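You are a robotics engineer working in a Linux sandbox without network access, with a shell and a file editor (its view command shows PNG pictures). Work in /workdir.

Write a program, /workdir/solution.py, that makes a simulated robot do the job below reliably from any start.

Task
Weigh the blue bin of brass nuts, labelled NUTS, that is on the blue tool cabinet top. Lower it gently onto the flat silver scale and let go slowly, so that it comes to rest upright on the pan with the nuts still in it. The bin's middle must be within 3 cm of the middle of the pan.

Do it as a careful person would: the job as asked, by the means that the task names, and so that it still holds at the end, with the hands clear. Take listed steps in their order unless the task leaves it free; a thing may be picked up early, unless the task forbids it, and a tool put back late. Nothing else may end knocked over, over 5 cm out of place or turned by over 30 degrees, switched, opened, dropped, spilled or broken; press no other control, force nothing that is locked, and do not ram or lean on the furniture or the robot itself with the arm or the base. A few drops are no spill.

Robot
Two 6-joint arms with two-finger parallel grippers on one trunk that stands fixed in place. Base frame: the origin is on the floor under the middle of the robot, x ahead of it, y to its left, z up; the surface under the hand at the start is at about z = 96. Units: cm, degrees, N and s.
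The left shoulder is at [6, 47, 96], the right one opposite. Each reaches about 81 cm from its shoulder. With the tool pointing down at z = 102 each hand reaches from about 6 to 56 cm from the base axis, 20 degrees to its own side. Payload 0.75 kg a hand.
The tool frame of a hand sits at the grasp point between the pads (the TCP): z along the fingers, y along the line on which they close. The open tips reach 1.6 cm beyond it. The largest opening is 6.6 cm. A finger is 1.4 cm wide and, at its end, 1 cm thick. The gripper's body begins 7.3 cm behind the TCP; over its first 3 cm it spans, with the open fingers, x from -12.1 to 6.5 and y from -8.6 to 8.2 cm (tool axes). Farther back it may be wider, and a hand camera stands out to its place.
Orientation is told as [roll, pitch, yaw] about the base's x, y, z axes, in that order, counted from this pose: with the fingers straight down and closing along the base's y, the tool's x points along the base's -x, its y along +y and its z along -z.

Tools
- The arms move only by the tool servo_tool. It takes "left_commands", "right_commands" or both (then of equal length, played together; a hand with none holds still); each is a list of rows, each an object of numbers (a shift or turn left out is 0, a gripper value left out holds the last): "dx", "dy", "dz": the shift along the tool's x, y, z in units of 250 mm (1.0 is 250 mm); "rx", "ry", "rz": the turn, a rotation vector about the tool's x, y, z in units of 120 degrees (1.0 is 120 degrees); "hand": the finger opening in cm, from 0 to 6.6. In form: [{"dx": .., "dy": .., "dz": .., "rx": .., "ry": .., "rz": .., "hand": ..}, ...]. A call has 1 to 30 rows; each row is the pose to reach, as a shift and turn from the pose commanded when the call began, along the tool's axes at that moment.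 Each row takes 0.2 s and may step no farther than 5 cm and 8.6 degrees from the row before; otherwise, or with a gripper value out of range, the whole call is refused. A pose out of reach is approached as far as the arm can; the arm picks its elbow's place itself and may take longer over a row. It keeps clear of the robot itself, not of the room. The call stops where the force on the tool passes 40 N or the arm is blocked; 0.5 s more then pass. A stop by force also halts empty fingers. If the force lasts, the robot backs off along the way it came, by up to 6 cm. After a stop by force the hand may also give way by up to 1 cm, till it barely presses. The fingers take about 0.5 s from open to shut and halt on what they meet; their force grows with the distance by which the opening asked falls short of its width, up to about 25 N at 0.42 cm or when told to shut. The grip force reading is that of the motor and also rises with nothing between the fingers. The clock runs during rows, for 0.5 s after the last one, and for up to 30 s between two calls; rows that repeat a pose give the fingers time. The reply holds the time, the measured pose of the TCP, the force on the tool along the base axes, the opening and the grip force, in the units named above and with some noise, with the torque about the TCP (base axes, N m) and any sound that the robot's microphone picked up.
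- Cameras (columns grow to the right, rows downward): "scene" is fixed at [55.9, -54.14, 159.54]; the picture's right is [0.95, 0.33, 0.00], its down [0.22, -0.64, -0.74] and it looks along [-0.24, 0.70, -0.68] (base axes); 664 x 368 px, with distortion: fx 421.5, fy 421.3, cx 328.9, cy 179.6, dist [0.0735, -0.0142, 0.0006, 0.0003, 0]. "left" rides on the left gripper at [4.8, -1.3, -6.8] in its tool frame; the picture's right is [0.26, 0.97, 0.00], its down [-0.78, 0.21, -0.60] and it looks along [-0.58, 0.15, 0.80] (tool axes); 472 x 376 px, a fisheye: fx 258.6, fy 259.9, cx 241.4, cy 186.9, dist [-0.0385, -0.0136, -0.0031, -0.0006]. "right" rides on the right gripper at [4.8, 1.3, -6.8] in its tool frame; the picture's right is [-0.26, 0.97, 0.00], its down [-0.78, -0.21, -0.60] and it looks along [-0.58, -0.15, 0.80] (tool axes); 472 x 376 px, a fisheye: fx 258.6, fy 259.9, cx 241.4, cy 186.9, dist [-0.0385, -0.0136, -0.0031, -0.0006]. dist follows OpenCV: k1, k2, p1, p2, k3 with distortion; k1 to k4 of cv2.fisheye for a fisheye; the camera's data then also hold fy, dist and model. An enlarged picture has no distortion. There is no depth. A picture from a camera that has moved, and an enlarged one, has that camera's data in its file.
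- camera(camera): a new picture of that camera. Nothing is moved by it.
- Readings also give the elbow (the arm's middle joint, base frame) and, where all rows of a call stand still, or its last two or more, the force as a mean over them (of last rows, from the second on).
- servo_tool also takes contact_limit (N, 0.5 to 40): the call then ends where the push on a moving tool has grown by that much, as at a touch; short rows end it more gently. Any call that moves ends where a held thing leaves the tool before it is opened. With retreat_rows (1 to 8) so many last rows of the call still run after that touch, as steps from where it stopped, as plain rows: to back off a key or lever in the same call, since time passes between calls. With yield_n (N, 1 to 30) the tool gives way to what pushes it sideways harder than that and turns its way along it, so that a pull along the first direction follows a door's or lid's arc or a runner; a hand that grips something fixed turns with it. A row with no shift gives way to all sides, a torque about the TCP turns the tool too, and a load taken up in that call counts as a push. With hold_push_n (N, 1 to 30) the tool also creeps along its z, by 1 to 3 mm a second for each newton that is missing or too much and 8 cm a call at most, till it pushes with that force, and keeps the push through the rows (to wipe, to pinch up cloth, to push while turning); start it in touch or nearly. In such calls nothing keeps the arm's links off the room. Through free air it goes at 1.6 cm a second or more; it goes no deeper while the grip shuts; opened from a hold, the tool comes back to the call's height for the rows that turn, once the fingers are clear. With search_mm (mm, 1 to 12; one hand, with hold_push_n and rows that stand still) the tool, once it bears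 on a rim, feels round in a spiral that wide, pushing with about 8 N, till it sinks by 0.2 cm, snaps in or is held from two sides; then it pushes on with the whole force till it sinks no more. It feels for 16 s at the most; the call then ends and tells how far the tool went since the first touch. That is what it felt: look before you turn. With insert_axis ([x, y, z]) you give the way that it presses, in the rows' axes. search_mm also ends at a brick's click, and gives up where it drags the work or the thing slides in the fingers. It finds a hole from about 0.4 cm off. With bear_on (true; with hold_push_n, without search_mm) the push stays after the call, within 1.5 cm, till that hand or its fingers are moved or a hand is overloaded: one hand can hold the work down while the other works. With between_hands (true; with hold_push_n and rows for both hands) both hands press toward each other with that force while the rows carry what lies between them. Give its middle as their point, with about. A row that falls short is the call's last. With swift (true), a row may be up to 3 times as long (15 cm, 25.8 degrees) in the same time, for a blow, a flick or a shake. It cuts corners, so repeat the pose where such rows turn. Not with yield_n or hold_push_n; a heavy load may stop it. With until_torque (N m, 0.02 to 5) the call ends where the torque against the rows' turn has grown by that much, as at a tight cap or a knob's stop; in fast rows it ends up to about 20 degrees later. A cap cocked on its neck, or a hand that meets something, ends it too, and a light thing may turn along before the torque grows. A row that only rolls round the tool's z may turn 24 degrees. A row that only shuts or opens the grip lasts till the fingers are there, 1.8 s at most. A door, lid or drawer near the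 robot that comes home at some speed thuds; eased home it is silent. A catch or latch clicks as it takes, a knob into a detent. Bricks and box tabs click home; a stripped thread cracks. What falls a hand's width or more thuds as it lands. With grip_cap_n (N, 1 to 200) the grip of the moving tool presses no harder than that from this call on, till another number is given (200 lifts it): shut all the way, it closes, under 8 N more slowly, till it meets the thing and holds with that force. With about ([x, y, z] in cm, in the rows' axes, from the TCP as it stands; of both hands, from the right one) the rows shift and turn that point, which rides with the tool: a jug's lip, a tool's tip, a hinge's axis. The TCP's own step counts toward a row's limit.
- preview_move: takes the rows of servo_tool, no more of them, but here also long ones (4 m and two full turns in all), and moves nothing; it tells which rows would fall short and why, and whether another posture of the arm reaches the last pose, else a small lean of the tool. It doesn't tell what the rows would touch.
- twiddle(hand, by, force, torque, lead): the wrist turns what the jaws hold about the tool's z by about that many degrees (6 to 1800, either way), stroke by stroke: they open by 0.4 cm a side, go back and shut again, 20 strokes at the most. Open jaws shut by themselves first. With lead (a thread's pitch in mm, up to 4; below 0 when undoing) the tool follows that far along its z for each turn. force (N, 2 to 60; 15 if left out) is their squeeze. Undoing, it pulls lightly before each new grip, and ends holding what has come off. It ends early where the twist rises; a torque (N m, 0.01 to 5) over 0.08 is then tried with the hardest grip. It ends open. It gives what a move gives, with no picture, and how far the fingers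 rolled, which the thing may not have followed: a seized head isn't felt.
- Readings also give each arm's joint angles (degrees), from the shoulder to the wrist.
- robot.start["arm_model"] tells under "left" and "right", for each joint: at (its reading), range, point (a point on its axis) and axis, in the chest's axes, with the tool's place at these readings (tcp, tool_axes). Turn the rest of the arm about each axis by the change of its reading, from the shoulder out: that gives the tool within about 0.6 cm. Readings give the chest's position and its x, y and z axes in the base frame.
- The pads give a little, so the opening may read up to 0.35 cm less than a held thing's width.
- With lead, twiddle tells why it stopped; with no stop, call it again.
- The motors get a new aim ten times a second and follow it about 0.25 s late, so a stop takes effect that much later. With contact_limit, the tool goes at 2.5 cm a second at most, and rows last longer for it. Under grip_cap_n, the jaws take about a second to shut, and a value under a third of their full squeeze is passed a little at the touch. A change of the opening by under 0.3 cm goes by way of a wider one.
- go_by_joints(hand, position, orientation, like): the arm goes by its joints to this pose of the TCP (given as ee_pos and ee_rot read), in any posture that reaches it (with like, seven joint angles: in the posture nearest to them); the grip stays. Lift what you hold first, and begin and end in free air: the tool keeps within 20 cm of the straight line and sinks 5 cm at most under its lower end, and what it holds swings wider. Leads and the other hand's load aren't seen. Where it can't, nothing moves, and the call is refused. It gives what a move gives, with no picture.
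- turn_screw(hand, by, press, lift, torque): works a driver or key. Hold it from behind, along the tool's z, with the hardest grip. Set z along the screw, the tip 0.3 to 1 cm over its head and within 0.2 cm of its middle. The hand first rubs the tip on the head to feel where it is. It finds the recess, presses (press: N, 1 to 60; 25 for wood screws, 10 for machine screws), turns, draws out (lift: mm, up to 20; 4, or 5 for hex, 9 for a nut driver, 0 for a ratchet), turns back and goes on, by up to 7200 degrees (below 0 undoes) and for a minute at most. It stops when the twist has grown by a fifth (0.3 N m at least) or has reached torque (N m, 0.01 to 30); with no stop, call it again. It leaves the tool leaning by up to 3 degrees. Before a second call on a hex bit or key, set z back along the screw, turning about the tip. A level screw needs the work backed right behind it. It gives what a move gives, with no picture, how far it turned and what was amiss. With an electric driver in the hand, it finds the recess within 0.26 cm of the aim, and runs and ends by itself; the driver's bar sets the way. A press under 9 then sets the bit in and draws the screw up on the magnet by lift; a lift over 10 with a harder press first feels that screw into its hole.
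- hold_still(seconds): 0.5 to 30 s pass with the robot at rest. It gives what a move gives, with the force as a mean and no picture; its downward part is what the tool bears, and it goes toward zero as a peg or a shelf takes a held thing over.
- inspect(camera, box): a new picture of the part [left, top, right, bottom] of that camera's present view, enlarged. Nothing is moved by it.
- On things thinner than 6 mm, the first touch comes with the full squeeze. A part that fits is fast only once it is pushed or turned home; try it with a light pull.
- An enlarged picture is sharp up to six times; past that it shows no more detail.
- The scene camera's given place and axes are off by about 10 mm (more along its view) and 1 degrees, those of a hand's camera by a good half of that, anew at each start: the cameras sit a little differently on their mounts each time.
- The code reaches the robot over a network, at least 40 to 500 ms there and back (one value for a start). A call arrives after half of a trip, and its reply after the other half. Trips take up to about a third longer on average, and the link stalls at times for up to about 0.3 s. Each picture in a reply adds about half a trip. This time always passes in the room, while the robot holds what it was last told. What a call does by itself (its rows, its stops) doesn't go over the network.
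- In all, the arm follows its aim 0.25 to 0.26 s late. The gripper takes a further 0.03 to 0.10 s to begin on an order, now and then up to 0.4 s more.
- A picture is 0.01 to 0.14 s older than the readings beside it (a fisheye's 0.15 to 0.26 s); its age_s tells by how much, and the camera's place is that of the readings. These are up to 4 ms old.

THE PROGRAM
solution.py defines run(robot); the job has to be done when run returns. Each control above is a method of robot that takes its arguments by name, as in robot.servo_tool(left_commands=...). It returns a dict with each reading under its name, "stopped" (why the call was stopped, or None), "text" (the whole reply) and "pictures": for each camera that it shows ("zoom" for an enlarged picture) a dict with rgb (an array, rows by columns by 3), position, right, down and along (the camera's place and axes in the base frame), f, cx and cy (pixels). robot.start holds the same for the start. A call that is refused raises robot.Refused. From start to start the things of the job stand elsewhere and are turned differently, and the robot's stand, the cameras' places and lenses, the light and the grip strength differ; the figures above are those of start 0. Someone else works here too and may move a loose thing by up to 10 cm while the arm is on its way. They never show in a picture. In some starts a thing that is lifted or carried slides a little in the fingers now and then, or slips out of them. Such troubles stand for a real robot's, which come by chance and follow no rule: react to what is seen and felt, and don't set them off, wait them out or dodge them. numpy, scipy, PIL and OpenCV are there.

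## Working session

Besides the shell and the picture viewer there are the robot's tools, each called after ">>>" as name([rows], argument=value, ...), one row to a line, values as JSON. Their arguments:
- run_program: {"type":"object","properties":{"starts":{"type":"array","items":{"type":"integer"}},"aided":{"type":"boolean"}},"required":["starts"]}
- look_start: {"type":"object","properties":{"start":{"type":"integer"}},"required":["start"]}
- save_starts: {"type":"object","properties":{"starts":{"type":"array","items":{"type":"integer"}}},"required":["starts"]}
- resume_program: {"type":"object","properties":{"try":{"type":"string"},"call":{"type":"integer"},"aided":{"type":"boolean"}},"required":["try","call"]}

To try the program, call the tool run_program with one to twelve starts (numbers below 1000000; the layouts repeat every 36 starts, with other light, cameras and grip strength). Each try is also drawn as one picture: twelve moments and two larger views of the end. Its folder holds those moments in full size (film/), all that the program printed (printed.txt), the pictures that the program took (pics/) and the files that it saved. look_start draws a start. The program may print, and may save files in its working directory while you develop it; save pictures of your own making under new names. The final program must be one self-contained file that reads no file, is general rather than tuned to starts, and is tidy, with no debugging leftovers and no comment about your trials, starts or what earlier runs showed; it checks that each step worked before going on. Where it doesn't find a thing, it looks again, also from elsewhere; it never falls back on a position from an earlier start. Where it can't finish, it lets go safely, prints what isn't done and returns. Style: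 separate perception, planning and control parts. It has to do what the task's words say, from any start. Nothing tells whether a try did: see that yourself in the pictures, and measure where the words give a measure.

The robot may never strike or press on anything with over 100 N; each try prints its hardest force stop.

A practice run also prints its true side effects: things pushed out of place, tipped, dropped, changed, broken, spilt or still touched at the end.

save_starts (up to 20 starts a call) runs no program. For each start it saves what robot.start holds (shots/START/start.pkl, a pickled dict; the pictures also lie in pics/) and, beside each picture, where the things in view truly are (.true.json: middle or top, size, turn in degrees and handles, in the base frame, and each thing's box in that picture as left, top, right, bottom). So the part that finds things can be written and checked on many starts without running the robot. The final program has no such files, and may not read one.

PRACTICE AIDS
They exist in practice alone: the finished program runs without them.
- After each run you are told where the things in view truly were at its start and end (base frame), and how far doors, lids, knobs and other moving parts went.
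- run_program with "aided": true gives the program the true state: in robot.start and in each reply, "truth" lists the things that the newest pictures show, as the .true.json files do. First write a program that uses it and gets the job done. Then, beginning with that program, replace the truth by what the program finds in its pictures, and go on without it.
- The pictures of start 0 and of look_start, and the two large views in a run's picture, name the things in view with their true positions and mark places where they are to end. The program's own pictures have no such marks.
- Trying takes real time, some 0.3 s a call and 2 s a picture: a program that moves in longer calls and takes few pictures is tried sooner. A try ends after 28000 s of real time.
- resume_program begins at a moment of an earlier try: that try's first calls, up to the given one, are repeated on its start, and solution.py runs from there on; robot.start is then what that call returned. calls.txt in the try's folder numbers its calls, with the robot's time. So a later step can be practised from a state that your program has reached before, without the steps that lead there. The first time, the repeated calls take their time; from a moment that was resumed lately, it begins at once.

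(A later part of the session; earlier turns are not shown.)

>>> run_program(starts=[216,219,222,225,228,231,234,237,240,243,246,249], aided=false)

```text
start 216: the program ran to its end; ended at 116 s after 93 calls; force stops 0; side effects: none; picture: runs/016_start216/film.png
truly, at the start (base frame, cm): blue parts bin middle [39.0, 18.5, 100.4], turned -90.0 degrees; kitchen scale pan top [41.8, -14.4, 97.8], turned -90.0 degrees; brass thumb nut middle [31.4, 16.2, 97.2], turned -80.0 degrees; brass thumb nut middle [35.0, 19.4, 97.2], turned -85.0 degrees; brass thumb nut middle [39.1, 21.2, 97.2], turned -96.0 degrees; kitchen scale tare button middle [31.4, -19.9, 97.9], slid to -0.0 (shut 0.0, open 0.2); kitchen scale middle [40.0, -14.4, 96.9], turned -90.0 degrees; paint brush middle [39.0, 36.0, 90.8], turned -10.0 degrees; top blue tool cabinet drawer middle [38.1, -7.0, 84.1], slid to 0.0 (shut 0.0, open 37.5); rubber stamp middle [50.0, -27.4, 99.9], turned -80.0 degrees; marker pen middle [60.0, 18.6, 96.9], turned -78.0 degrees; seal offcut middle [60.4, -11.4, 96.7], turned -90.0 degrees; scrap tin middle [62.0, -11.4, 99.0], turned -90.0 degrees; lid middle [62.0, 40.0, 116.0], turned -90.0 degrees; seal offcut middle [62.0, -11.4, 96.7], turned -84.0 degrees; seal offcut middle [63.6, -11.4, 96.7], turned -78.0 degrees
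truly, at the end (base frame, cm): blue parts bin middle [42.3, -13.0, 102.2], turned -105.0 degrees; kitchen scale pan top [41.8, -14.4, 97.8], turned -90.0 degrees; kitchen scale tare button middle [31.4, -19.9, 97.9], slid to -0.0 (shut 0.0, open 0.2); rubber stamp middle [50.0, -27.4, 99.9], turned -80.0 degrees; brass thumb nut middle [34.4, -13.3, 99.0], turned -95.0 degrees; kitchen scale middle [40.0, -14.4, 96.9], turned -90.0 degrees; brass thumb nut middle [38.7, -11.1, 99.0], turned -100.0 degrees; brass thumb nut middle [43.0, -10.3, 99.0], turned -111.0 degrees; ink pad middle [62.0, -26.4, 96.8], turned -90.0 degrees
truly, parts that move: kitchen scale tare button slides from 0 (shut) to 2 (open) mm: -0 at the start, -0 to -0 on the way, -0 at the end; top blue tool cabinet drawer slides from 0 (shut) to 375 (open) mm: 0 at the start, 0 to 0 on the way, 0 at the end; second blue tool cabinet drawer slides from 0 (shut) to 375 (open) mm: 0 at the start, 0 to 0 on the way, 0 at the end
The bin stands on the pan with its nuts, and the hands are clear.

start 219: the program ran to its end; ended at 108 s after 79 calls; force stops 0; side effects: none; picture: runs/016_start219/film.png
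truly, at the start (base frame, cm): blue parts bin middle [43.8, 32.0, 100.4], turned -90.0 degrees; kitchen scale pan top [41.8, 13.3, 97.8], turned -90.0 degrees; brass thumb nut middle [39.8, 32.9, 97.2], turned -85.0 degrees; brass thumb nut middle [36.2, 29.7, 97.2], turned -80.0 degrees; brass thumb nut middle [43.9, 34.7, 97.2], turned -96.0 degrees; top blue tool cabinet drawer middle [38.1, 28.0, 84.1], slid to 0.0 (shut 0.0, open 37.5); kitchen scale middle [40.0, 13.3, 96.9], turned -90.0 degrees; marker pen middle [60.0, 46.3, 96.9], turned -78.0 degrees; kitchen scale tare button middle [31.4, 7.8, 97.9], slid to -0.0 (shut 0.0, open 0.2); paint brush middle [39.0, 71.0, 90.8], turned -10.0 degrees; scrap tin middle [62.0, 16.3, 99.0], turned -90.0 degrees
truly, at the end (base frame, cm): blue parts bin middle [42.5, 14.4, 102.2], turned -105.0 degrees; kitchen scale pan top [41.8, 13.3, 97.8], turned -90.0 degrees; marker pen middle [60.0, 46.3, 96.9], turned -78.0 degrees; brass thumb nut middle [43.5, 17.3, 99.0], turned -108.0 degrees; kitchen scale middle [40.0, 13.3, 96.9], turned -90.0 degrees; scrap tin middle [62.0, 16.3, 99.0], turned -90.0 degrees; rubber stamp middle [50.0, 0.3, 99.9], turned -80.0 degrees; kitchen scale tare button middle [31.4, 7.8, 97.9], slid to -0.0 (shut 0.0, open 0.2); top blue tool cabinet drawer middle [38.1, 28.0, 84.1], slid to 0.0 (shut 0.0, open 37.5)
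truly, parts that move: top blue tool cabinet drawer slides from 0 (shut) to 375 (open) mm: 0 at the start, 0 to 0 on the way, 0 at the end; kitchen scale tare button slides from 0 (shut) to 2 (open) mm: -0 at the start, -0 to -0 on the way, -0 at the end; second blue tool cabinet drawer slides from 0 (shut) to 375 (open) mm: 0 at the start, 0 to 0 on the way, 0 at the end
The bin stands on the pan with its nuts, and the hands are clear.

start 222: the program ran to its end; ended at 352 s after 193 calls; force stops 11, the hardest at 40 N; side effects: none; picture: runs/016_start222/film.png
truly, at the start (base frame, cm): blue parts bin middle [39.4, 15.9, 100.4], turned -90.0 degrees; kitchen scale pan top [41.8, -16.7, 97.8], turned -90.0 degrees; brass thumb nut middle [31.8, 13.6, 97.2], turned -80.0 degrees; kitchen scale tare button middle [31.4, -22.2, 97.9], slid to -0.0 (shut 0.0, open 0.2); brass thumb nut middle [35.4, 16.8, 97.2], turned -85.0 degrees; kitchen scale middle [40.0, -16.7, 96.9], turned -90.0 degrees; brass thumb nut middle [39.5, 18.6, 97.2], turned -96.0 degrees; top blue tool cabinet drawer middle [38.1, -7.0, 84.1], slid to 0.0 (shut 0.0, open 37.5); rubber stamp middle [50.0, -29.7, 99.9], turned -80.0 degrees; paint brush middle [39.0, 36.0, 90.8], turned -10.0 degrees; marker pen middle [60.0, 16.3, 96.9], turned -78.0 degrees; scrap tin middle [62.0, -13.7, 99.0], turned -90.0 degrees; ink pad middle [62.0, -28.7, 96.8], turned -90.0 degrees
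truly, at the end (base frame, cm): blue parts bin middle [42.1, 15.2, 100.4], turned -90.0 degrees; kitchen scale pan top [41.8, -16.7, 97.8], turned -90.0 degrees; kitchen scale tare button middle [31.4, -22.2, 97.9], slid to -0.0 (shut 0.0, open 0.2); rubber stamp middle [50.0, -29.7, 99.9], turned -80.0 degrees; kitchen scale middle [40.0, -16.7, 96.9], turned -90.0 degrees; ink pad middle [62.0, -28.7, 96.8], turned -90.0 degrees; brass thumb nut middle [34.6, 12.9, 97.2], turned -80.0 degrees; brass thumb nut middle [38.1, 16.1, 97.2], turned -84.0 degrees
truly, parts that move: kitchen scale tare button slides from 0 (shut) to 2 (open) mm: -0 at the start, -0 to -0 on the way, -0 at the end; top blue tool cabinet drawer slides from 0 (shut) to 375 (open) mm: 0 at the start, 0 to 0 on the way, 0 at the end; second blue tool cabinet drawer slides from 0 (shut) to 375 (open) mm: 0 at the start, 0 to 0 on the way, 0 at the end
Setback: the right arm was stopped (stopped in row 4 (right hand): the force on the tool passed its limit at 40 N (the readings are from after the stop); the commanded pose is now the measured one).
Setback: the right arm was stopped (stopped in row 2 (right hand): the force on the tool passed its limit at 40 N (the readings are from after the stop); the commanded pose is now the measured one).
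Setback: the right arm was stopped (stopped in row 4 (right hand): the force on the tool passed its limit at 40 N (the readings are from after the stop); the commanded pose is now the measured one).
Setback: the right arm was stopped (stopped in row 2 (right hand): the force on the tool passed its limit at 40 N (the readings are from after the stop); the commanded pose is now the measured one).
Setback: the right arm was stopped (stopped in row 4 (right hand): the force on the tool passed its limit at 40 N (the readings are from after the stop); the commanded pose is now the measured one).
Setback: the right arm was stopped (stopped in row 2 (right hand): the force on the tool passed its limit at 40 N (the readings are from after the stop); the commanded pose is now the measured one).
Setback: the right arm was stopped (stopped in row 4 (right hand): the force on the tool passed its limit at 40 N (the readings are from after the stop); the commanded pose is now the measured one).
Setback: the right arm was stopped (stopped in row 2 (right hand): the force on the tool passed its limit at 40 N (the readings are from after the stop); the commanded pose is now the measured one).
Setback: the right arm was stopped (stopped in row 4 (right hand): the force on the tool passed its limit at 40 N (the readings are from after the stop); the commanded pose is now the measured one).
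Setback: the right arm was stopped (stopped in row 2 (right hand): the force on the tool passed its limit at 40 N (the readings are from after the stop); the commanded pose is now the measured one).
Setback: the right arm was stopped (stopped in row 2 (right hand): the force on the tool passed its limit at 40 N (the readings are from after the stop); the commanded pose is now the measured one).
Not done: the bin does not stand upright on the pan; the bin is not in the middle of the pan.

start 225: the program ran to its end; ended at 188 s after 118 calls; force stops 0; side effects: none; picture: runs/016_start225/film.png
truly, at the start (base frame, cm): blue parts bin middle [43.6, 4.9, 100.4], turned -90.0 degrees; kitchen scale pan top [41.8, -31.1, 97.8], turned -90.0 degrees; measuring jug middle [38.0, 44.0, 97.2], turned -70.0 degrees; kitchen scale tare button middle [31.4, -36.6, 97.9], slid to -0.0 (shut 0.0, open 0.2); kitchen scale middle [40.0, -31.1, 96.9], turned -90.0 degrees; brass thumb nut middle [36.0, 2.6, 97.2], turned -80.0 degrees; top blue tool cabinet drawer middle [38.1, -17.0, 84.1], slid to 0.0 (shut 0.0, open 37.5); paint brush middle [39.0, 26.0, 90.8], turned -10.0 degrees; brass thumb nut middle [39.6, 5.8, 97.2], turned -85.0 degrees; rubber stamp middle [50.0, -44.1, 99.9], turned -80.0 degrees; lid middle [62.0, 30.0, 116.0], turned -90.0 degrees; lid middle [64.0, 47.5, 100.6], turned -90.0 degrees; blue polishing cloth middle [50.3, 65.3, 90.1]; scrap tin middle [62.0, -28.1, 99.0], turned -90.0 degrees; distilled water jug middle [62.0, 30.0, 103.4], turned -90.0 degrees; parts wash tub middle [64.0, 47.5, 95.4], turned -90.0 degrees
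truly, at the end (base frame, cm): blue parts bin middle [42.4, -29.3, 102.2], turned -105.0 degrees; kitchen scale pan top [41.8, -31.1, 97.8], turned -90.0 degrees; kitchen scale tare button middle [31.4, -36.6, 97.9], slid to -0.0 (shut 0.0, open 0.2); brass thumb nut middle [38.8, -27.4, 99.0], turned -100.0 degrees
truly, parts that move: kitchen scale tare button slides from 0 (shut) to 2 (open) mm: -0 at the start, -0 to -0 on the way, -0 at the end; top blue tool cabinet drawer slides from 0 (shut) to 375 (open) mm: 0 at the start, 0 to 0 on the way, 0 at the end; second blue tool cabinet drawer slides from 0 (shut) to 375 (open) mm: 0 at the start, 0 to 0 on the way, 0 at the end
The bin stands on the pan with its nuts, and the hands are clear.

start 228: the program ran to its end; ended at 129 s after 92 calls; force stops 0; side effects: none; picture: runs/016_start228/film.png
truly, at the start (base frame, cm): blue parts bin middle [39.5, 17.5, 100.4], turned -90.0 degrees; kitchen scale pan top [41.8, -13.4, 97.8], turned -90.0 degrees; kitchen scale tare button middle [31.4, -18.9, 97.9], slid to -0.0 (shut 0.0, open 0.2); kitchen scale middle [40.0, -13.4, 96.9], turned -90.0 degrees; measuring jug middle [38.0, 54.0, 97.2], turned -70.0 degrees; top blue tool cabinet drawer middle [38.1, -7.0, 84.1], slid to 0.0 (shut 0.0, open 37.5); rubber stamp middle [50.0, -26.4, 99.9], turned -80.0 degrees; brass thumb nut middle [35.5, 18.4, 97.2], turned -85.0 degrees; brass thumb nut middle [39.6, 20.2, 97.2], turned -96.0 degrees; blue polishing cloth middle [50.3, 75.3, 90.1]; scrap tin middle [62.0, -10.4, 99.0], turned -90.0 degrees; ink pad middle [62.0, -25.4, 96.8], turned -90.0 degrees; paint brush middle [39.0, 36.0, 90.8], turned -10.0 degrees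; lid middle [64.0, 57.5, 100.6], turned -90.0 degrees
truly, at the end (base frame, cm): blue parts bin middle [42.4, -12.1, 102.2], turned -105.0 degrees; kitchen scale pan top [41.8, -13.4, 97.8], turned -90.0 degrees; lid middle [62.0, 40.0, 116.0], turned -90.0 degrees; kitchen scale tare button middle [31.4, -18.9, 97.9], slid to -0.0 (shut 0.0, open 0.2); distilled water jug middle [62.0, 40.0, 103.4], turned -90.0 degrees; rubber stamp middle [50.0, -26.4, 99.9], turned -80.0 degrees; brass thumb nut middle [34.6, -12.4, 99.0], turned -95.0 degrees; kitchen scale middle [40.0, -13.4, 96.9], turned -90.0 degrees; brass thumb nut middle [38.8, -10.2, 99.0], turned -100.0 degrees; paint brush middle [39.0, 36.0, 90.8], turned -10.0 degrees; brass thumb nut middle [43.2, -9.5, 99.0], turned -111.0 degrees; marker pen middle [60.0, 19.1, 96.9], turned -78.0 degrees; measuring jug middle [38.0, 54.0, 97.2], turned -70.0 degrees; ink pad middle [62.0, -25.4, 96.8], turned -90.0 degrees; lid middle [64.0, 57.5, 100.6], turned -90.0 degrees; scrap tin middle [62.0, -10.4, 99.0], turned -90.0 degrees
truly, parts that move: kitchen scale tare button slides from 0 (shut) to 2 (open) mm: -0 at the start, -0 to -0 on the way, -0 at the end; top blue tool cabinet drawer slides from 0 (shut) to 375 (open) mm: 0 at the start, 0 to 0 on the way, 0 at the end; second blue tool cabinet drawer slides from 0 (shut) to 375 (open) mm: 0 at the start, 0 to 0 on the way, 0 at the end
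The bin stands on the pan with its nuts, and the hands are clear.

start 231: the program ran to its end; ended at 125 s after 101 calls; force stops 0; side effects: none; picture: runs/016_start231/film.png
truly, at the start (base frame, cm): blue parts bin middle [46.0, 34.0, 100.4], turned -90.0 degrees; kitchen scale pan top [46.8, -2.0, 97.8], turned -90.0 degrees; brass thumb nut middle [38.4, 31.7, 97.2], turned -80.0 degrees; brass thumb nut middle [42.0, 34.9, 97.2], turned -85.0 degrees; brass thumb nut middle [46.1, 36.7, 97.2], turned -96.0 degrees; top blue tool cabinet drawer middle [43.1, 13.0, 84.1], slid to 0.0 (shut 0.0, open 37.5); paint brush middle [44.0, 56.0, 90.8], turned -10.0 degrees; kitchen scale middle [45.0, -2.0, 96.9], turned -90.0 degrees; marker pen middle [65.0, 31.0, 96.9], turned -78.0 degrees; kitchen scale tare button middle [36.4, -7.5, 97.9], slid to -0.0 (shut 0.0, open 0.2); rubber stamp middle [55.0, -15.0, 99.9], turned -80.0 degrees
truly, at the end (base frame, cm): blue parts bin middle [47.3, -0.8, 102.2], turned -105.0 degrees; kitchen scale pan top [46.8, -2.0, 97.8], turned -90.0 degrees; kitchen scale tare button middle [36.4, -7.5, 97.9], slid to -0.0 (shut 0.0, open 0.2); brass thumb nut middle [39.9, -1.1, 99.0], turned -96.0 degrees
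truly, parts that move: top blue tool cabinet drawer slides from 0 (shut) to 375 (open) mm: 0 at the start, 0 to 0 on the way, 0 at the end; kitchen scale tare button slides from 0 (shut) to 2 (open) mm: -0 at the start, -0 to -0 on the way, -0 at the end; second blue tool cabinet drawer slides from 0 (shut) to 375 (open) mm: 0 at the start, 0 to 0 on the way, 0 at the end
The bin stands on the pan with its nuts, and the hands are clear.

start 234: the program ran to its end; ended at 121 s after 93 calls; force stops 0; side effects: none; picture: runs/016_start234/film.png
truly, at the start (base frame, cm): blue parts bin middle [48.7, 6.2, 100.4], turned -90.0 degrees; kitchen scale pan top [46.8, -24.2, 97.8], turned -90.0 degrees; kitchen scale tare button middle [36.4, -29.7, 97.9], slid to -0.0 (shut 0.0, open 0.2); kitchen scale middle [45.0, -24.2, 96.9], turned -90.0 degrees; measuring jug middle [43.0, 44.0, 97.2], turned -70.0 degrees; brass thumb nut middle [41.1, 3.9, 97.2], turned -80.0 degrees; top blue tool cabinet drawer middle [43.1, -17.0, 84.1], slid to 0.0 (shut 0.0, open 37.5); rubber stamp middle [55.0, -37.2, 99.9], turned -80.0 degrees; brass thumb nut middle [44.7, 7.1, 97.2], turned -85.0 degrees; blue polishing cloth middle [55.3, 65.3, 90.1]; scrap tin middle [67.0, -21.2, 99.0], turned -90.0 degrees; desk lamp middle [57.1, 85.0, 112.8], turned -90.0 degrees; ink pad middle [67.0, -36.2, 96.8], turned -90.0 degrees; lid middle [69.0, 47.5, 100.6], turned -90.0 degrees; paint brush middle [44.0, 26.0, 90.8], turned -10.0 degrees
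truly, at the end (base frame, cm): blue parts bin middle [47.3, -23.0, 102.2], turned -105.0 degrees; kitchen scale pan top [46.8, -24.2, 97.8], turned -90.0 degrees; lid middle [67.0, 30.0, 116.0], turned -90.0 degrees; kitchen scale tare button middle [36.4, -29.7, 97.9], slid to -0.0 (shut 0.0, open 0.2); measuring jug middle [43.0, 44.0, 97.2], turned -70.0 degrees; brass thumb nut middle [39.5, -23.2, 99.0], turned -95.0 degrees; brass thumb nut middle [43.8, -21.1, 99.0], turned -99.0 degrees; kitchen scale middle [45.0, -24.2, 96.9], turned -90.0 degrees; rubber stamp middle [55.0, -37.2, 99.9], turned -80.0 degrees; brass thumb nut middle [48.2, -20.3, 99.0], turned -110.0 degrees; distilled water jug middle [67.0, 30.0, 103.4], turned -90.0 degrees; lid middle [69.0, 47.5, 100.6], turned -90.0 degrees; paint brush middle [44.0, 26.0, 90.8], turned -10.0 degrees; parts wash tub middle [69.0, 47.5, 95.4], turned -90.0 degrees; ink pad middle [67.0, -36.2, 96.8], turned -90.0 degrees; blue polishing cloth middle [55.3, 65.3, 90.1]
truly, parts that move: kitchen scale tare button slides from 0 (shut) to 2 (open) mm: -0 at the start, -0 to -0 on the way, -0 at the end; top blue tool cabinet drawer slides from 0 (shut) to 375 (open) mm: 0 at the start, 0 to 0 on the way, 0 at the end; second blue tool cabinet drawer slides from 0 (shut) to 375 (open) mm: 0 at the start, 0 to 0 on the way, 0 at the end
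The bin stands on the pan with its nuts, and the hands are clear.

start 237: the program ran to its end; ended at 150 s after 86 calls; force stops 0; side effects: none; picture: runs/016_start237/film.png
truly, at the start (base frame, cm): blue parts bin middle [49.2, 20.0, 100.4], turned -90.0 degrees; kitchen scale pan top [46.8, -5.1, 97.8], turned -90.0 degrees; brass thumb nut middle [41.6, 17.7, 97.2], turned -80.0 degrees; brass thumb nut middle [45.2, 20.9, 97.2], turned -85.0 degrees; brass thumb nut middle [49.3, 22.7, 97.2], turned -96.0 degrees; kitchen scale middle [45.0, -5.1, 96.9], turned -90.0 degrees; kitchen scale tare button middle [36.4, -10.6, 97.9], slid to -0.0 (shut 0.0, open 0.2); paint brush middle [44.0, 46.0, 90.8], turned -10.0 degrees; top blue tool cabinet drawer middle [43.1, 3.0, 84.1], slid to 0.0 (shut 0.0, open 37.5); marker pen middle [65.0, 27.9, 96.9], turned -78.0 degrees; rubber stamp middle [55.0, -18.1, 99.9], turned -80.0 degrees
truly, at the end (base frame, cm): blue parts bin middle [47.2, -3.7, 102.2], turned -105.0 degrees; kitchen scale pan top [46.8, -5.1, 97.8], turned -90.0 degrees; rubber stamp middle [55.0, -18.1, 99.9], turned -80.0 degrees; kitchen scale tare button middle [36.4, -10.6, 97.9], slid to -0.0 (shut 0.0, open 0.2); brass thumb nut middle [39.2, -3.9, 99.0], turned -95.0 degrees; kitchen scale middle [45.0, -5.1, 96.9], turned -90.0 degrees; brass thumb nut middle [43.5, -1.8, 99.0], turned -100.0 degrees; ink pad middle [67.0, -17.1, 96.8], turned -90.0 degrees; brass thumb nut middle [47.9, -1.1, 99.0], turned -111.0 degrees
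truly, parts that move: kitchen scale tare button slides from 0 (shut) to 2 (open) mm: -0 at the start, -0 to -0 on the way, -0 at the end; top blue tool cabinet drawer slides from 0 (shut) to 375 (open) mm: 0 at the start, 0 to 0 on the way, 0 at the end; second blue tool cabinet drawer slides from 0 (shut) to 375 (open) mm: 0 at the start, 0 to 0 on the way, 0 at the end
The bin stands on the pan with its nuts, and the hands are clear.

start 240: the program ran to its end; ended at 134 s after 82 calls; force stops 0; side effects: none; picture: runs/016_start240/film.png
truly, at the start (base frame, cm): blue parts bin middle [48.9, 14.4, 100.4], turned -90.0 degrees; kitchen scale pan top [51.8, -6.8, 97.8], turned -90.0 degrees; kitchen scale tare button middle [41.4, -12.3, 97.9], slid to -0.0 (shut 0.0, open 0.2); kitchen scale middle [50.0, -6.8, 96.9], turned -90.0 degrees; measuring jug middle [48.0, 69.0, 97.2], turned -70.0 degrees; brass thumb nut middle [41.3, 12.1, 97.2], turned -80.0 degrees; brass thumb nut middle [44.9, 15.3, 97.2], turned -85.0 degrees; rubber stamp middle [60.0, -19.8, 99.9], turned -80.0 degrees; paint brush middle [49.0, 51.0, 90.8], turned -10.0 degrees; top blue tool cabinet drawer middle [48.1, 8.0, 84.1], slid to 0.0 (shut 0.0, open 37.5)
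truly, at the end (base frame, cm): blue parts bin middle [52.2, -5.4, 102.2], turned -105.0 degrees; kitchen scale pan top [51.8, -6.8, 97.8], turned -90.0 degrees; kitchen scale tare button middle [41.4, -12.3, 97.9], slid to -0.0 (shut 0.0, open 0.2); rubber stamp middle [60.0, -19.8, 99.9], turned -80.0 degrees; brass thumb nut middle [44.0, -5.5, 99.0], turned -96.0 degrees; kitchen scale middle [50.0, -6.8, 96.9], turned -90.0 degrees; brass thumb nut middle [48.3, -3.4, 99.0], turned -100.0 degrees; brass thumb nut middle [52.7, -2.7, 99.0], turned -112.0 degrees; ink pad middle [72.0, -18.8, 96.8], turned -90.0 degrees
truly, parts that move: kitchen scale tare button slides from 0 (shut) to 2 (open) mm: -0 at the start, -0 to -0 on the way, -0 at the end; top blue tool cabinet drawer slides from 0 (shut) to 375 (open) mm: 0 at the start, 0 to 0 on the way, 0 at the end; second blue tool cabinet drawer slides from 0 (shut) to 375 (open) mm: 0 at the start, 0 to 0 on the way, 0 at the end
The bin stands on the pan with its nuts, and the hands are clear.

start 243: the program ran to its end; ended at 207 s after 134 calls; force stops 0; side effects: none; picture: runs/016_start243/film.png
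truly, at the start (base frame, cm): blue parts bin middle [44.5, 31.8, 100.4], turned -90.0 degrees; kitchen scale pan top [41.8, 11.6, 97.8], turned -90.0 degrees; brass thumb nut middle [36.9, 29.5, 97.2], turned -80.0 degrees; brass thumb nut middle [40.5, 32.7, 97.2], turned -85.0 degrees; brass thumb nut middle [44.6, 34.5, 97.2], turned -96.0 degrees; kitchen scale middle [40.0, 11.6, 96.9], turned -90.0 degrees; kitchen scale tare button middle [31.4, 6.1, 97.9], slid to -0.0 (shut 0.0, open 0.2); top blue tool cabinet drawer middle [38.1, 18.0, 84.1], slid to 0.0 (shut 0.0, open 37.5); marker pen middle [60.0, 44.1, 96.9], turned -78.0 degrees; scrap tin middle [62.0, 14.6, 99.0], turned -90.0 degrees; rubber stamp middle [50.0, -1.4, 99.9], turned -80.0 degrees; paint brush middle [39.0, 61.0, 90.8], turned -10.0 degrees
truly, at the end (base frame, cm): blue parts bin middle [42.4, 12.7, 102.2], turned -105.0 degrees; kitchen scale pan top [41.8, 11.6, 97.8], turned -90.0 degrees; kitchen scale tare button middle [31.4, 6.1, 97.9], slid to -0.0 (shut 0.0, open 0.2); brass thumb nut middle [34.5, 14.4, 99.0], turned -95.0 degrees; kitchen scale middle [40.0, 11.6, 96.9], turned -90.0 degrees; rubber stamp middle [50.0, -1.4, 99.9], turned -80.0 degrees; brass thumb nut middle [40.1, 18.8, 99.0], turned -93.0 degrees; brass thumb nut middle [43.7, 17.8, 99.0], turned -107.0 degrees
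truly, parts that move: kitchen scale tare button slides from 0 (shut) to 2 (open) mm: -0 at the start, -0 to -0 on the way, -0 at the end; top blue tool cabinet drawer slides from 0 (shut) to 375 (open) mm: 0 at the start, 0 to 0 on the way, 0 at the end; second blue tool cabinet drawer slides from 0 (shut) to 375 (open) mm: 0 at the start, 0 to 0 on the way, 0 at the end
Setback: the left arm was stopped (stopped in row 2 (left hand): the held thing left the tool; the commanded pose is now the measured one).
Setback: the bin has slid too far in the fingers.
The bin stands on the pan with its nuts, and the hands are clear.

start 246: the program ran to its end; ended at 105 s after 78 calls; force stops 0; side effects: none; picture: runs/016_start246/film.png
truly, at the start (base frame, cm): blue parts bin middle [48.0, 21.0, 100.4], turned -90.0 degrees; kitchen scale pan top [46.8, -3.6, 97.8], turned -90.0 degrees; brass thumb nut middle [44.0, 21.9, 97.2], turned -85.0 degrees; brass thumb nut middle [48.1, 23.7, 97.2], turned -96.0 degrees; kitchen scale middle [45.0, -3.6, 96.9], turned -90.0 degrees; kitchen scale tare button middle [36.4, -9.1, 97.9], slid to -0.0 (shut 0.0, open 0.2); paint brush middle [44.0, 46.0, 90.8], turned -10.0 degrees; top blue tool cabinet drawer middle [43.1, 3.0, 84.1], slid to 0.0 (shut 0.0, open 37.5); marker pen middle [65.0, 29.4, 96.9], turned -78.0 degrees; rubber stamp middle [55.0, -16.6, 99.9], turned -80.0 degrees
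truly, at the end (base frame, cm): blue parts bin middle [47.1, -2.4, 102.2], turned -105.0 degrees; kitchen scale pan top [46.8, -3.6, 97.8], turned -90.0 degrees; kitchen scale tare button middle [36.4, -9.1, 97.9], slid to -0.0 (shut 0.0, open 0.2); brass thumb nut middle [39.5, -2.6, 99.0], turned -95.0 degrees
truly, parts that move: kitchen scale tare button slides from 0 (shut) to 2 (open) mm: -0 at the start, -0 to -0 on the way, -0 at the end; top blue tool cabinet drawer slides from 0 (shut) to 375 (open) mm: 0 at the start, 0 to 0 on the way, 0 at the end; second blue tool cabinet drawer slides from 0 (shut) to 375 (open) mm: 0 at the start, 0 to 0 on the way, 0 at the end
The bin stands on the pan with its nuts, and the hands are clear.

start 249: the program ran to its end; ended at 148 s after 100 calls; force stops 0; side effects: none; picture: runs/016_start249/film.png
truly, at the start (base frame, cm): blue parts bin middle [40.7, 11.6, 100.4], turned -90.0 degrees; kitchen scale pan top [41.8, -17.6, 97.8], turned -90.0 degrees; kitchen scale tare button middle [31.4, -23.1, 97.9], slid to -0.0 (shut 0.0, open 0.2); brass thumb nut middle [33.1, 9.3, 97.2], turned -80.0 degrees; kitchen scale middle [40.0, -17.6, 96.9], turned -90.0 degrees; brass thumb nut middle [36.7, 12.5, 97.2], turned -85.0 degrees; brass thumb nut middle [40.8, 14.3, 97.2], turned -96.0 degrees; rubber stamp middle [50.0, -30.6, 99.9], turned -80.0 degrees; top blue tool cabinet drawer middle [38.1, -2.0, 84.1], slid to 0.0 (shut 0.0, open 37.5); seal offcut middle [60.4, -14.6, 96.7], turned -90.0 degrees; scrap tin middle [62.0, -14.6, 99.0], turned -90.0 degrees; seal offcut middle [62.0, -14.6, 96.7], turned -84.0 degrees; ink pad middle [62.0, -29.6, 96.8], turned -90.0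 degrees; marker pen middle [60.0, 15.4, 96.9], turned -78.0 degrees; seal offcut middle [63.6, -14.6, 96.7], turned -78.0 degrees; paint brush middle [39.0, 41.0, 90.8], turned -10.0 degrees
truly, at the end (base frame, cm): blue parts bin middle [42.5, -16.1, 102.2], turned -105.0 degrees; kitchen scale pan top [41.8, -17.6, 97.8], turned -90.0 degrees; lid middle [62.0, 45.0, 116.0], turned -90.0 degrees; marker pen middle [60.0, 15.4, 96.9], turned -78.0 degrees; distilled water jug middle [62.0, 45.0, 103.4], turned -90.0 degrees; paint brush middle [39.0, 41.0, 90.8], turned -10.0 degrees; kitchen scale tare button middle [31.4, -23.1, 97.9], slid to -0.0 (shut 0.0, open 0.2); brass thumb nut middle [34.6, -16.3, 99.0], turned -95.0 degrees; measuring jug middle [38.0, 59.0, 97.2], turned -70.0 degrees; brass thumb nut middle [38.9, -14.2, 99.0], turned -100.0 degrees; kitchen scale middle [40.0, -17.6, 96.9], turned -90.0 degrees
truly, parts that move: kitchen scale tare button slides from 0 (shut) to 2 (open) mm: -0 at the start, -0 to -0 on the way, -0 at the end; top blue tool cabinet drawer slides from 0 (shut) to 375 (open) mm: 0 at the start, 0 to 0 on the way, 0 at the end; second blue tool cabinet drawer slides from 0 (shut) to 375 (open) mm: 0 at the start, 0 to 0 on the way, 0 at the end
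The bin stands on the pan with its nuts, and the hands are clear.
```

View /workdir/runs/016_start222/film.png

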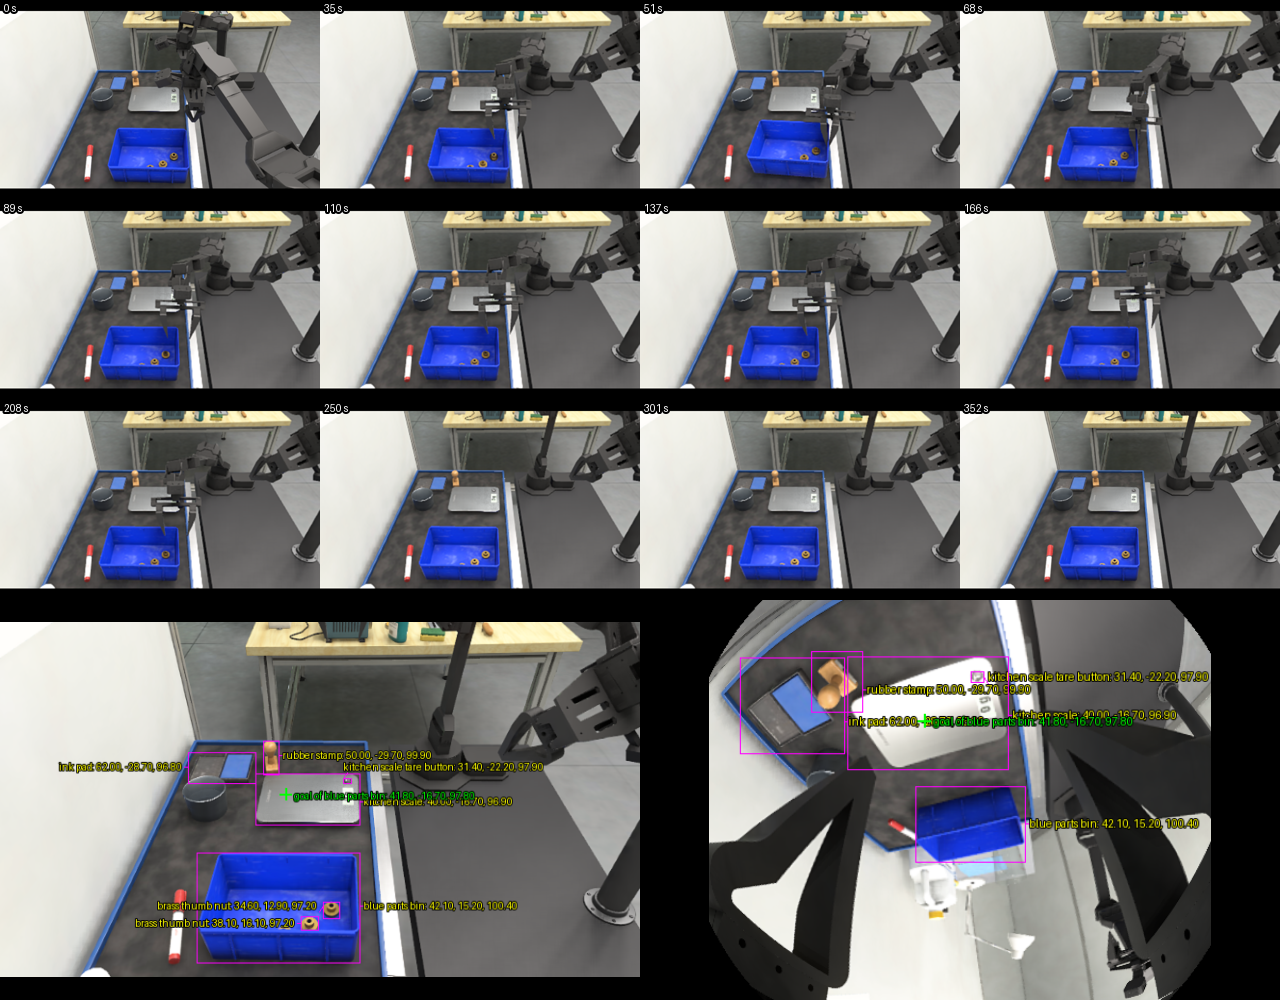

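```bash
cd /workdir && ls runs/016_start222 runs/016_start222/pics | head -60; cut -c1-230 runs/016_start222/calls.txt | head -80
```

```text
runs/016_start222:
calls.txt
film
film.png
pics
printed.txt
solution.py

runs/016_start222/pics:
000_left.json
000_left.png
000_right.json
000_right.png
000_scene.json
000_scene.png
004_zoom.json
004_zoom.png
005_zoom.json
005_zoom.png
006_zoom.json
006_zoom.png
009_zoom.json
009_zoom.png
010_zoom.json
010_zoom.png
011_zoom.json
011_zoom.png
014_zoom.json
014_zoom.png
015_zoom.json
015_zoom.png
020_zoom.json
020_zoom.png
021_zoom.json
021_zoom.png
024_zoom.json
024_zoom.png
025_zoom.json
025_zoom.png
030_zoom.json
030_zoom.png
031_zoom.json
031_zoom.png
034_zoom.json
034_zoom.png
035_zoom.json
035_zoom.png
038_zoom.json
038_zoom.png
039_zoom.json
039_zoom.png
042_zoom.json
042_zoom.png
043_zoom.json
043_zoom.png
066_zoom.json
066_zoom.png
067_zoom.json
067_zoom.png
068_zoom.json
1 12.0 s servo_tool
2 16.0 s servo_tool
3 16.0 s inspect
4 16.1 s inspect
5 16.3 s inspect
6 24.7 s servo_tool
7 24.8 s inspect
8 24.9 s inspect
9 25.2 s inspect
10 34.7 s servo_tool
11 34.8 s inspect
12 34.9 s inspect
13 37.2 s servo_tool
14 38.5 s servo_tool
15 39.9 s servo_tool
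16 40.0 s inspect
17 40.1 s inspect
18 45.8 s servo_tool
19 45.9 s inspect
20 46.0 s inspect
21 48.2 s servo_tool
22 49.6 s servo_tool
23 51.0 s servo_tool
24 51.0 s inspect
25 51.1 s inspect
26 53.0 s servo_tool
27 54.3 s servo_tool
28 54.4 s inspect
29 54.5 s inspect
30 56.3 s servo_tool
31 56.4 s inspect
32 56.5 s inspect
33 58.3 s servo_tool
34 59.7 s servo_tool
35 59.8 s inspect
36 59.9 s inspect
37 61.8 s servo_tool
38 63.4 s servo_tool
39 65.0 s servo_tool
40 66.6 s servo_tool
41 68.1 s servo_tool
42 69.7 s servo_tool
43 71.3 s servo_tool
44 72.9 s servo_tool
45 74.4 s servo_tool
46 76.6 s servo_tool
47 82.9 s servo_tool
48 84.3 s servo_tool
49 85.7 s servo_tool
50 87.2 s servo_tool
51 88.6 s servo_tool
52 94.2 s servo_tool
53 94.2 s inspect
54 94.4 s inspect
55 94.5 s inspect
56 103.6 s servo_tool
57 104.8 s servo_tool
58 106.2 s servo_tool
59 107.6 s servo_tool
60 109.0 s servo_tool
61 110.2 s servo_tool
62 111.3 s servo_tool
63 112.5 s servo_tool
64 113.5 s servo_tool
65 118.9 s servo_tool
66 118.9 s inspect
67 119.0 s inspect
68 119.2 s inspect
69 129.3 s servo_tool
70 129.3 s inspect
71 129.5 s inspect
72 131.9 s servo_tool
73 133.3 s servo_tool
74 134.7 s servo_tool
75 136.0 s servo_tool
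76 137.4 s servo_tool
77 138.6 s servo_tool
78 139.9 s servo_tool
79 141.1 s servo_tool
80 146.5 s servo_tool
```

```bash
cd /workdir && cat dev/build.sh dev/v.sh; ls dev; cat dev/*wrap* 2>/dev/null | head -120; sh dev/build.sh
```

```text
cd /workdir; if [ "$1" = final ]; then cat src/*.py > solution.py; else cat src/*.py dev/wrap.py > solution.py; fi; python3 -m pyflakes solution.py 2>/dev/null; wc -l solution.py
sed -E 's/ scale \[[^]]*\] [-0-9.]+//; s/ pan \(.*\)//; s/follow ok=True [0-9.]+s //; s/ free.*//; s/ F \[.*//; s/, /,/g; s/  +/ /g' runs/$1/log.txt | cut -c1-150
base.py
build.sh
col.py
collect.py
dip.py
fr.py
fz.py
hack_tpl.py
lib.py
m.png
m.py
mkhack.py
mont.py
ov.py
reach.py
replay.py
scene0.png
scene1.png
scene2.png
summ.py
t_cal.py
t_cal2.py
t_carry.py
t_dbg.py
t_geo.py
t_mask.py
t_nuts.py
t_plan.py
t_search.py
t_show.py
t_surv.py
td.py
v.sh
wrap.py
zo.py


# ---- development logging (not part of the final program)
import pickle, time, traceback
np.set_printoptions(suppress=True, linewidth=220, precision=2)
LOG, REC, T0 = [], [], time.time()
def _thing(r, name):
    for t in r.get('truth', []):
        if t['name'] == name: return t
def _fmt(p):
    return '%s %s' % (p[:3, 3].round(2), Rotation.from_matrix(p[:3, :3]).as_euler('xyz', degrees=True).round(1))
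TRUTH = {}
def _truth():
    b, p = TRUTH.get('blue parts bin'), TRUTH.get('kitchen scale pan')
    return (b and (b['centre'], round(b['yaw'] + 90), b['tilt'], b['foot_top_z'][0])), (p and (p['top'], round(p['yaw'] + 90)))
_call = Link.call
def call(self, control, **kw):
    r = _call(self, control, **kw)
    for t in r.get('truth', []): TRUTH[t['name']] = t
    if control == 'servo_tool':
        k = list(kw)[0].split('_')[0]
        ex = [l for l in r['text'].split('\n') if not l.startswith(('left', 'right', 'chest', 'time'))]
        LOG.append(f"  {r['time']} {k[0]} n{len(kw[k + '_commands'])} {r[k + '_ee_pos']} {r[k + '_ee_rot']} w {r[k + '_width']} {r[k + '_finger_force']} T {_truth()[0]} {ex or ''}")
    return r
Link.call = call
_play = Arm.play
def play(self, aims, openings):
    _play(self, aims, openings); LOG[-1] += f' lag {difference(self.aim, self.pose).round(1)} F {self.reading("force")}'
Arm.play = play
_vi = View.__init__
def vi(self, camera, picture):
    _vi(self, camera, picture); self.picture = picture
View.__init__ = vi
FREE = []
_settled = settled
def settled(pose):
    FREE.append(' free ' + _fmt(pose)); return _settled(pose)
def _spy(name):
    f = getattr(Tracker, name)
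    def g(self, views, *a):
        t = time.process_time(); ok = f(self, views, *a)
        if name == 'survey' and ok: views = list(self.calibrated.values())
        REC.append(dict(kind=name, pics=[(v.camera, v.picture) for v in views], poses=[v.pose for v in views], args=a, ok=ok, truth=dict(TRUTH), bin=self.bin and self.bin.pose, scale=self.scale and self.scale.pose))
        line = f"#{len(REC) - 1} {name} ok={ok} {time.process_time() - t:.1f}s"
        if self.bin:
            rel = inverse(self.scale.pose) @ self.bin.pose
            line += f" bin {_fmt(self.bin.pose)} scale {self.scale.pose[:2, 3].round(2)} {yaw_of(self.scale.pose):.1f} sup {np.array([self.bin.support([v]) for v in views])} {np.array([self.scale.support([v]) for v in views])}"
            b, p = _truth()
            if b and p:
                tr = transform(inverse(level_pose(*p[0], p[1])), b[0])
                line += f" ERR {(transform(rel, [0, 0, 4.4]) - tr).round(2)} {yaw_of(rel) - b[1] + p[1]:.1f} {tilt_of(rel) - b[2]:.1f} pan {p}"
        LOG.append(line + FREE.pop() if FREE else line); FREE.clear()
        return ok
    setattr(Tracker, name, g)
_spy('survey'); _spy('follow')
def _mark(cls, name):
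    f = getattr(cls, name)
    def g(self, *a, **k):
        LOG.append(f'== {name}' + (f' {a[1].side} tilt {tilt_of(a[1].grip @ DOWN):.0f} goal {_fmt(a[1].goal)}' if name == 'grasp' else ''))
        try: return f(self, *a, **k)
        except Setback as e:
            LOG.append(f'!! {name}: {e}'); raise
    setattr(cls, name, g)
for n in ('survey', 'grasp', 'convey', 'set_down', 'let_go'): _mark(Job, n)
for n in ('touch_down', 'release', 'withdraw', 'pinch'): _mark(Arm, n)
_run = run
def run(robot):
    for t in robot.start.get('truth', []): TRUTH[t['name']] = t
    try: _run(robot)
    finally:
        open('log.txt', 'w').write('\n'.join(LOG) + f'\nreal {time.time() - T0:.0f}s\n')
        pickle.dump(REC, open('rec.pkl', 'wb'))
1088 solution.py
```

>>> run_program(starts=[222], aided=true)

```text
start 222: the program ran to its end; ended at 402 s after 253 calls; force stops 8, the hardest at 40 N; side effects: none; picture: runs/017_start222/film.png
truly, at the start (base frame, cm): blue parts bin middle [39.4, 15.9, 100.4], turned -90.0 degrees; kitchen scale pan top [41.8, -16.7, 97.8], turned -90.0 degrees; brass thumb nut middle [31.8, 13.6, 97.2], turned -80.0 degrees; kitchen scale tare button middle [31.4, -22.2, 97.9], slid to -0.0 (shut 0.0, open 0.2); brass thumb nut middle [35.4, 16.8, 97.2], turned -85.0 degrees; kitchen scale middle [40.0, -16.7, 96.9], turned -90.0 degrees; brass thumb nut middle [39.5, 18.6, 97.2], turned -96.0 degrees; top blue tool cabinet drawer middle [38.1, -7.0, 84.1], slid to 0.0 (shut 0.0, open 37.5); rubber stamp middle [50.0, -29.7, 99.9], turned -80.0 degrees; paint brush middle [39.0, 36.0, 90.8], turned -10.0 degrees; marker pen middle [60.0, 16.3, 96.9], turned -78.0 degrees; scrap tin middle [62.0, -13.7,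 99.0], turned -90.0 degrees; ink pad middle [62.0, -28.7, 96.8], turned -90.0 degrees
truly, at the end (base frame, cm): blue parts bin middle [42.4, -15.4, 102.2], turned -105.0 degrees; kitchen scale pan top [41.8, -16.7, 97.8], turned -90.0 degrees; kitchen scale tare button middle [31.4, -22.2, 97.9], slid to -0.0 (shut 0.0, open 0.2); rubber stamp middle [50.0, -29.7, 99.9], turned -80.0 degrees; brass thumb nut middle [34.2, -15.6, 99.0], turned -96.0 degrees; kitchen scale middle [40.0, -16.7, 96.9], turned -90.0 degrees; brass thumb nut middle [38.5, -13.4, 99.0], turned -100.0 degrees; brass thumb nut middle [43.0, -12.7, 99.0], turned -111.0 degrees; ink pad middle [62.0, -28.7, 96.8], turned -90.0 degrees; scrap tin middle [62.0, -13.7, 99.0], turned -90.0 degrees
truly, parts that move: kitchen scale tare button slides from 0 (shut) to 2 (open) mm: -0 at the start, -0 to -0 on the way, -0 at the end; top blue tool cabinet drawer slides from 0 (shut) to 375 (open) mm: 0 at the start, 0 to 0 on the way, 0 at the end; second blue tool cabinet drawer slides from 0 (shut) to 375 (open) mm: 0 at the start, 0 to 0 on the way, 0 at the end
Setback: the bin has been moved.
Setback: the right arm was stopped (stopped in row 4 (right hand): the force on the tool passed its limit at 40 N (the readings are from after the stop); the commanded pose is now the measured one).
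Setback: the right arm was stopped (stopped in row 2 (right hand): the force on the tool passed its limit at 40 N (the readings are from after the stop); the commanded pose is now the measured one).
Setback: the right arm was stopped (stopped in row 2 (right hand): the force on the tool passed its limit at 40 N (the readings are from after the stop); the commanded pose is now the measured one).
Setback: the right arm was stopped (stopped in row 2 (right hand): the force on the tool passed its limit at 40 N (the readings are from after the stop); the commanded pose is now the measured one).
Setback: the right arm was stopped (stopped in row 2 (right hand): the force on the tool passed its limit at 40 N (the readings are from after the stop); the commanded pose is now the measured one).
Setback: the right arm was stopped (stopped in row 2 (right hand): the force on the tool passed its limit at 40 N (the readings are from after the stop); the commanded pose is now the measured one).
Setback: the right arm was stopped (stopped in row 2 (right hand): the force on the tool passed its limit at 40 N (the readings are from after the stop); the commanded pose is now the measured one).
Setback: the right arm was stopped (stopped in row 4 (right hand): the force on the tool passed its limit at 40 N (the readings are from after the stop); the commanded pose is now the measured one).
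The bin stands on the pan with its nuts, and the hands are clear.
```

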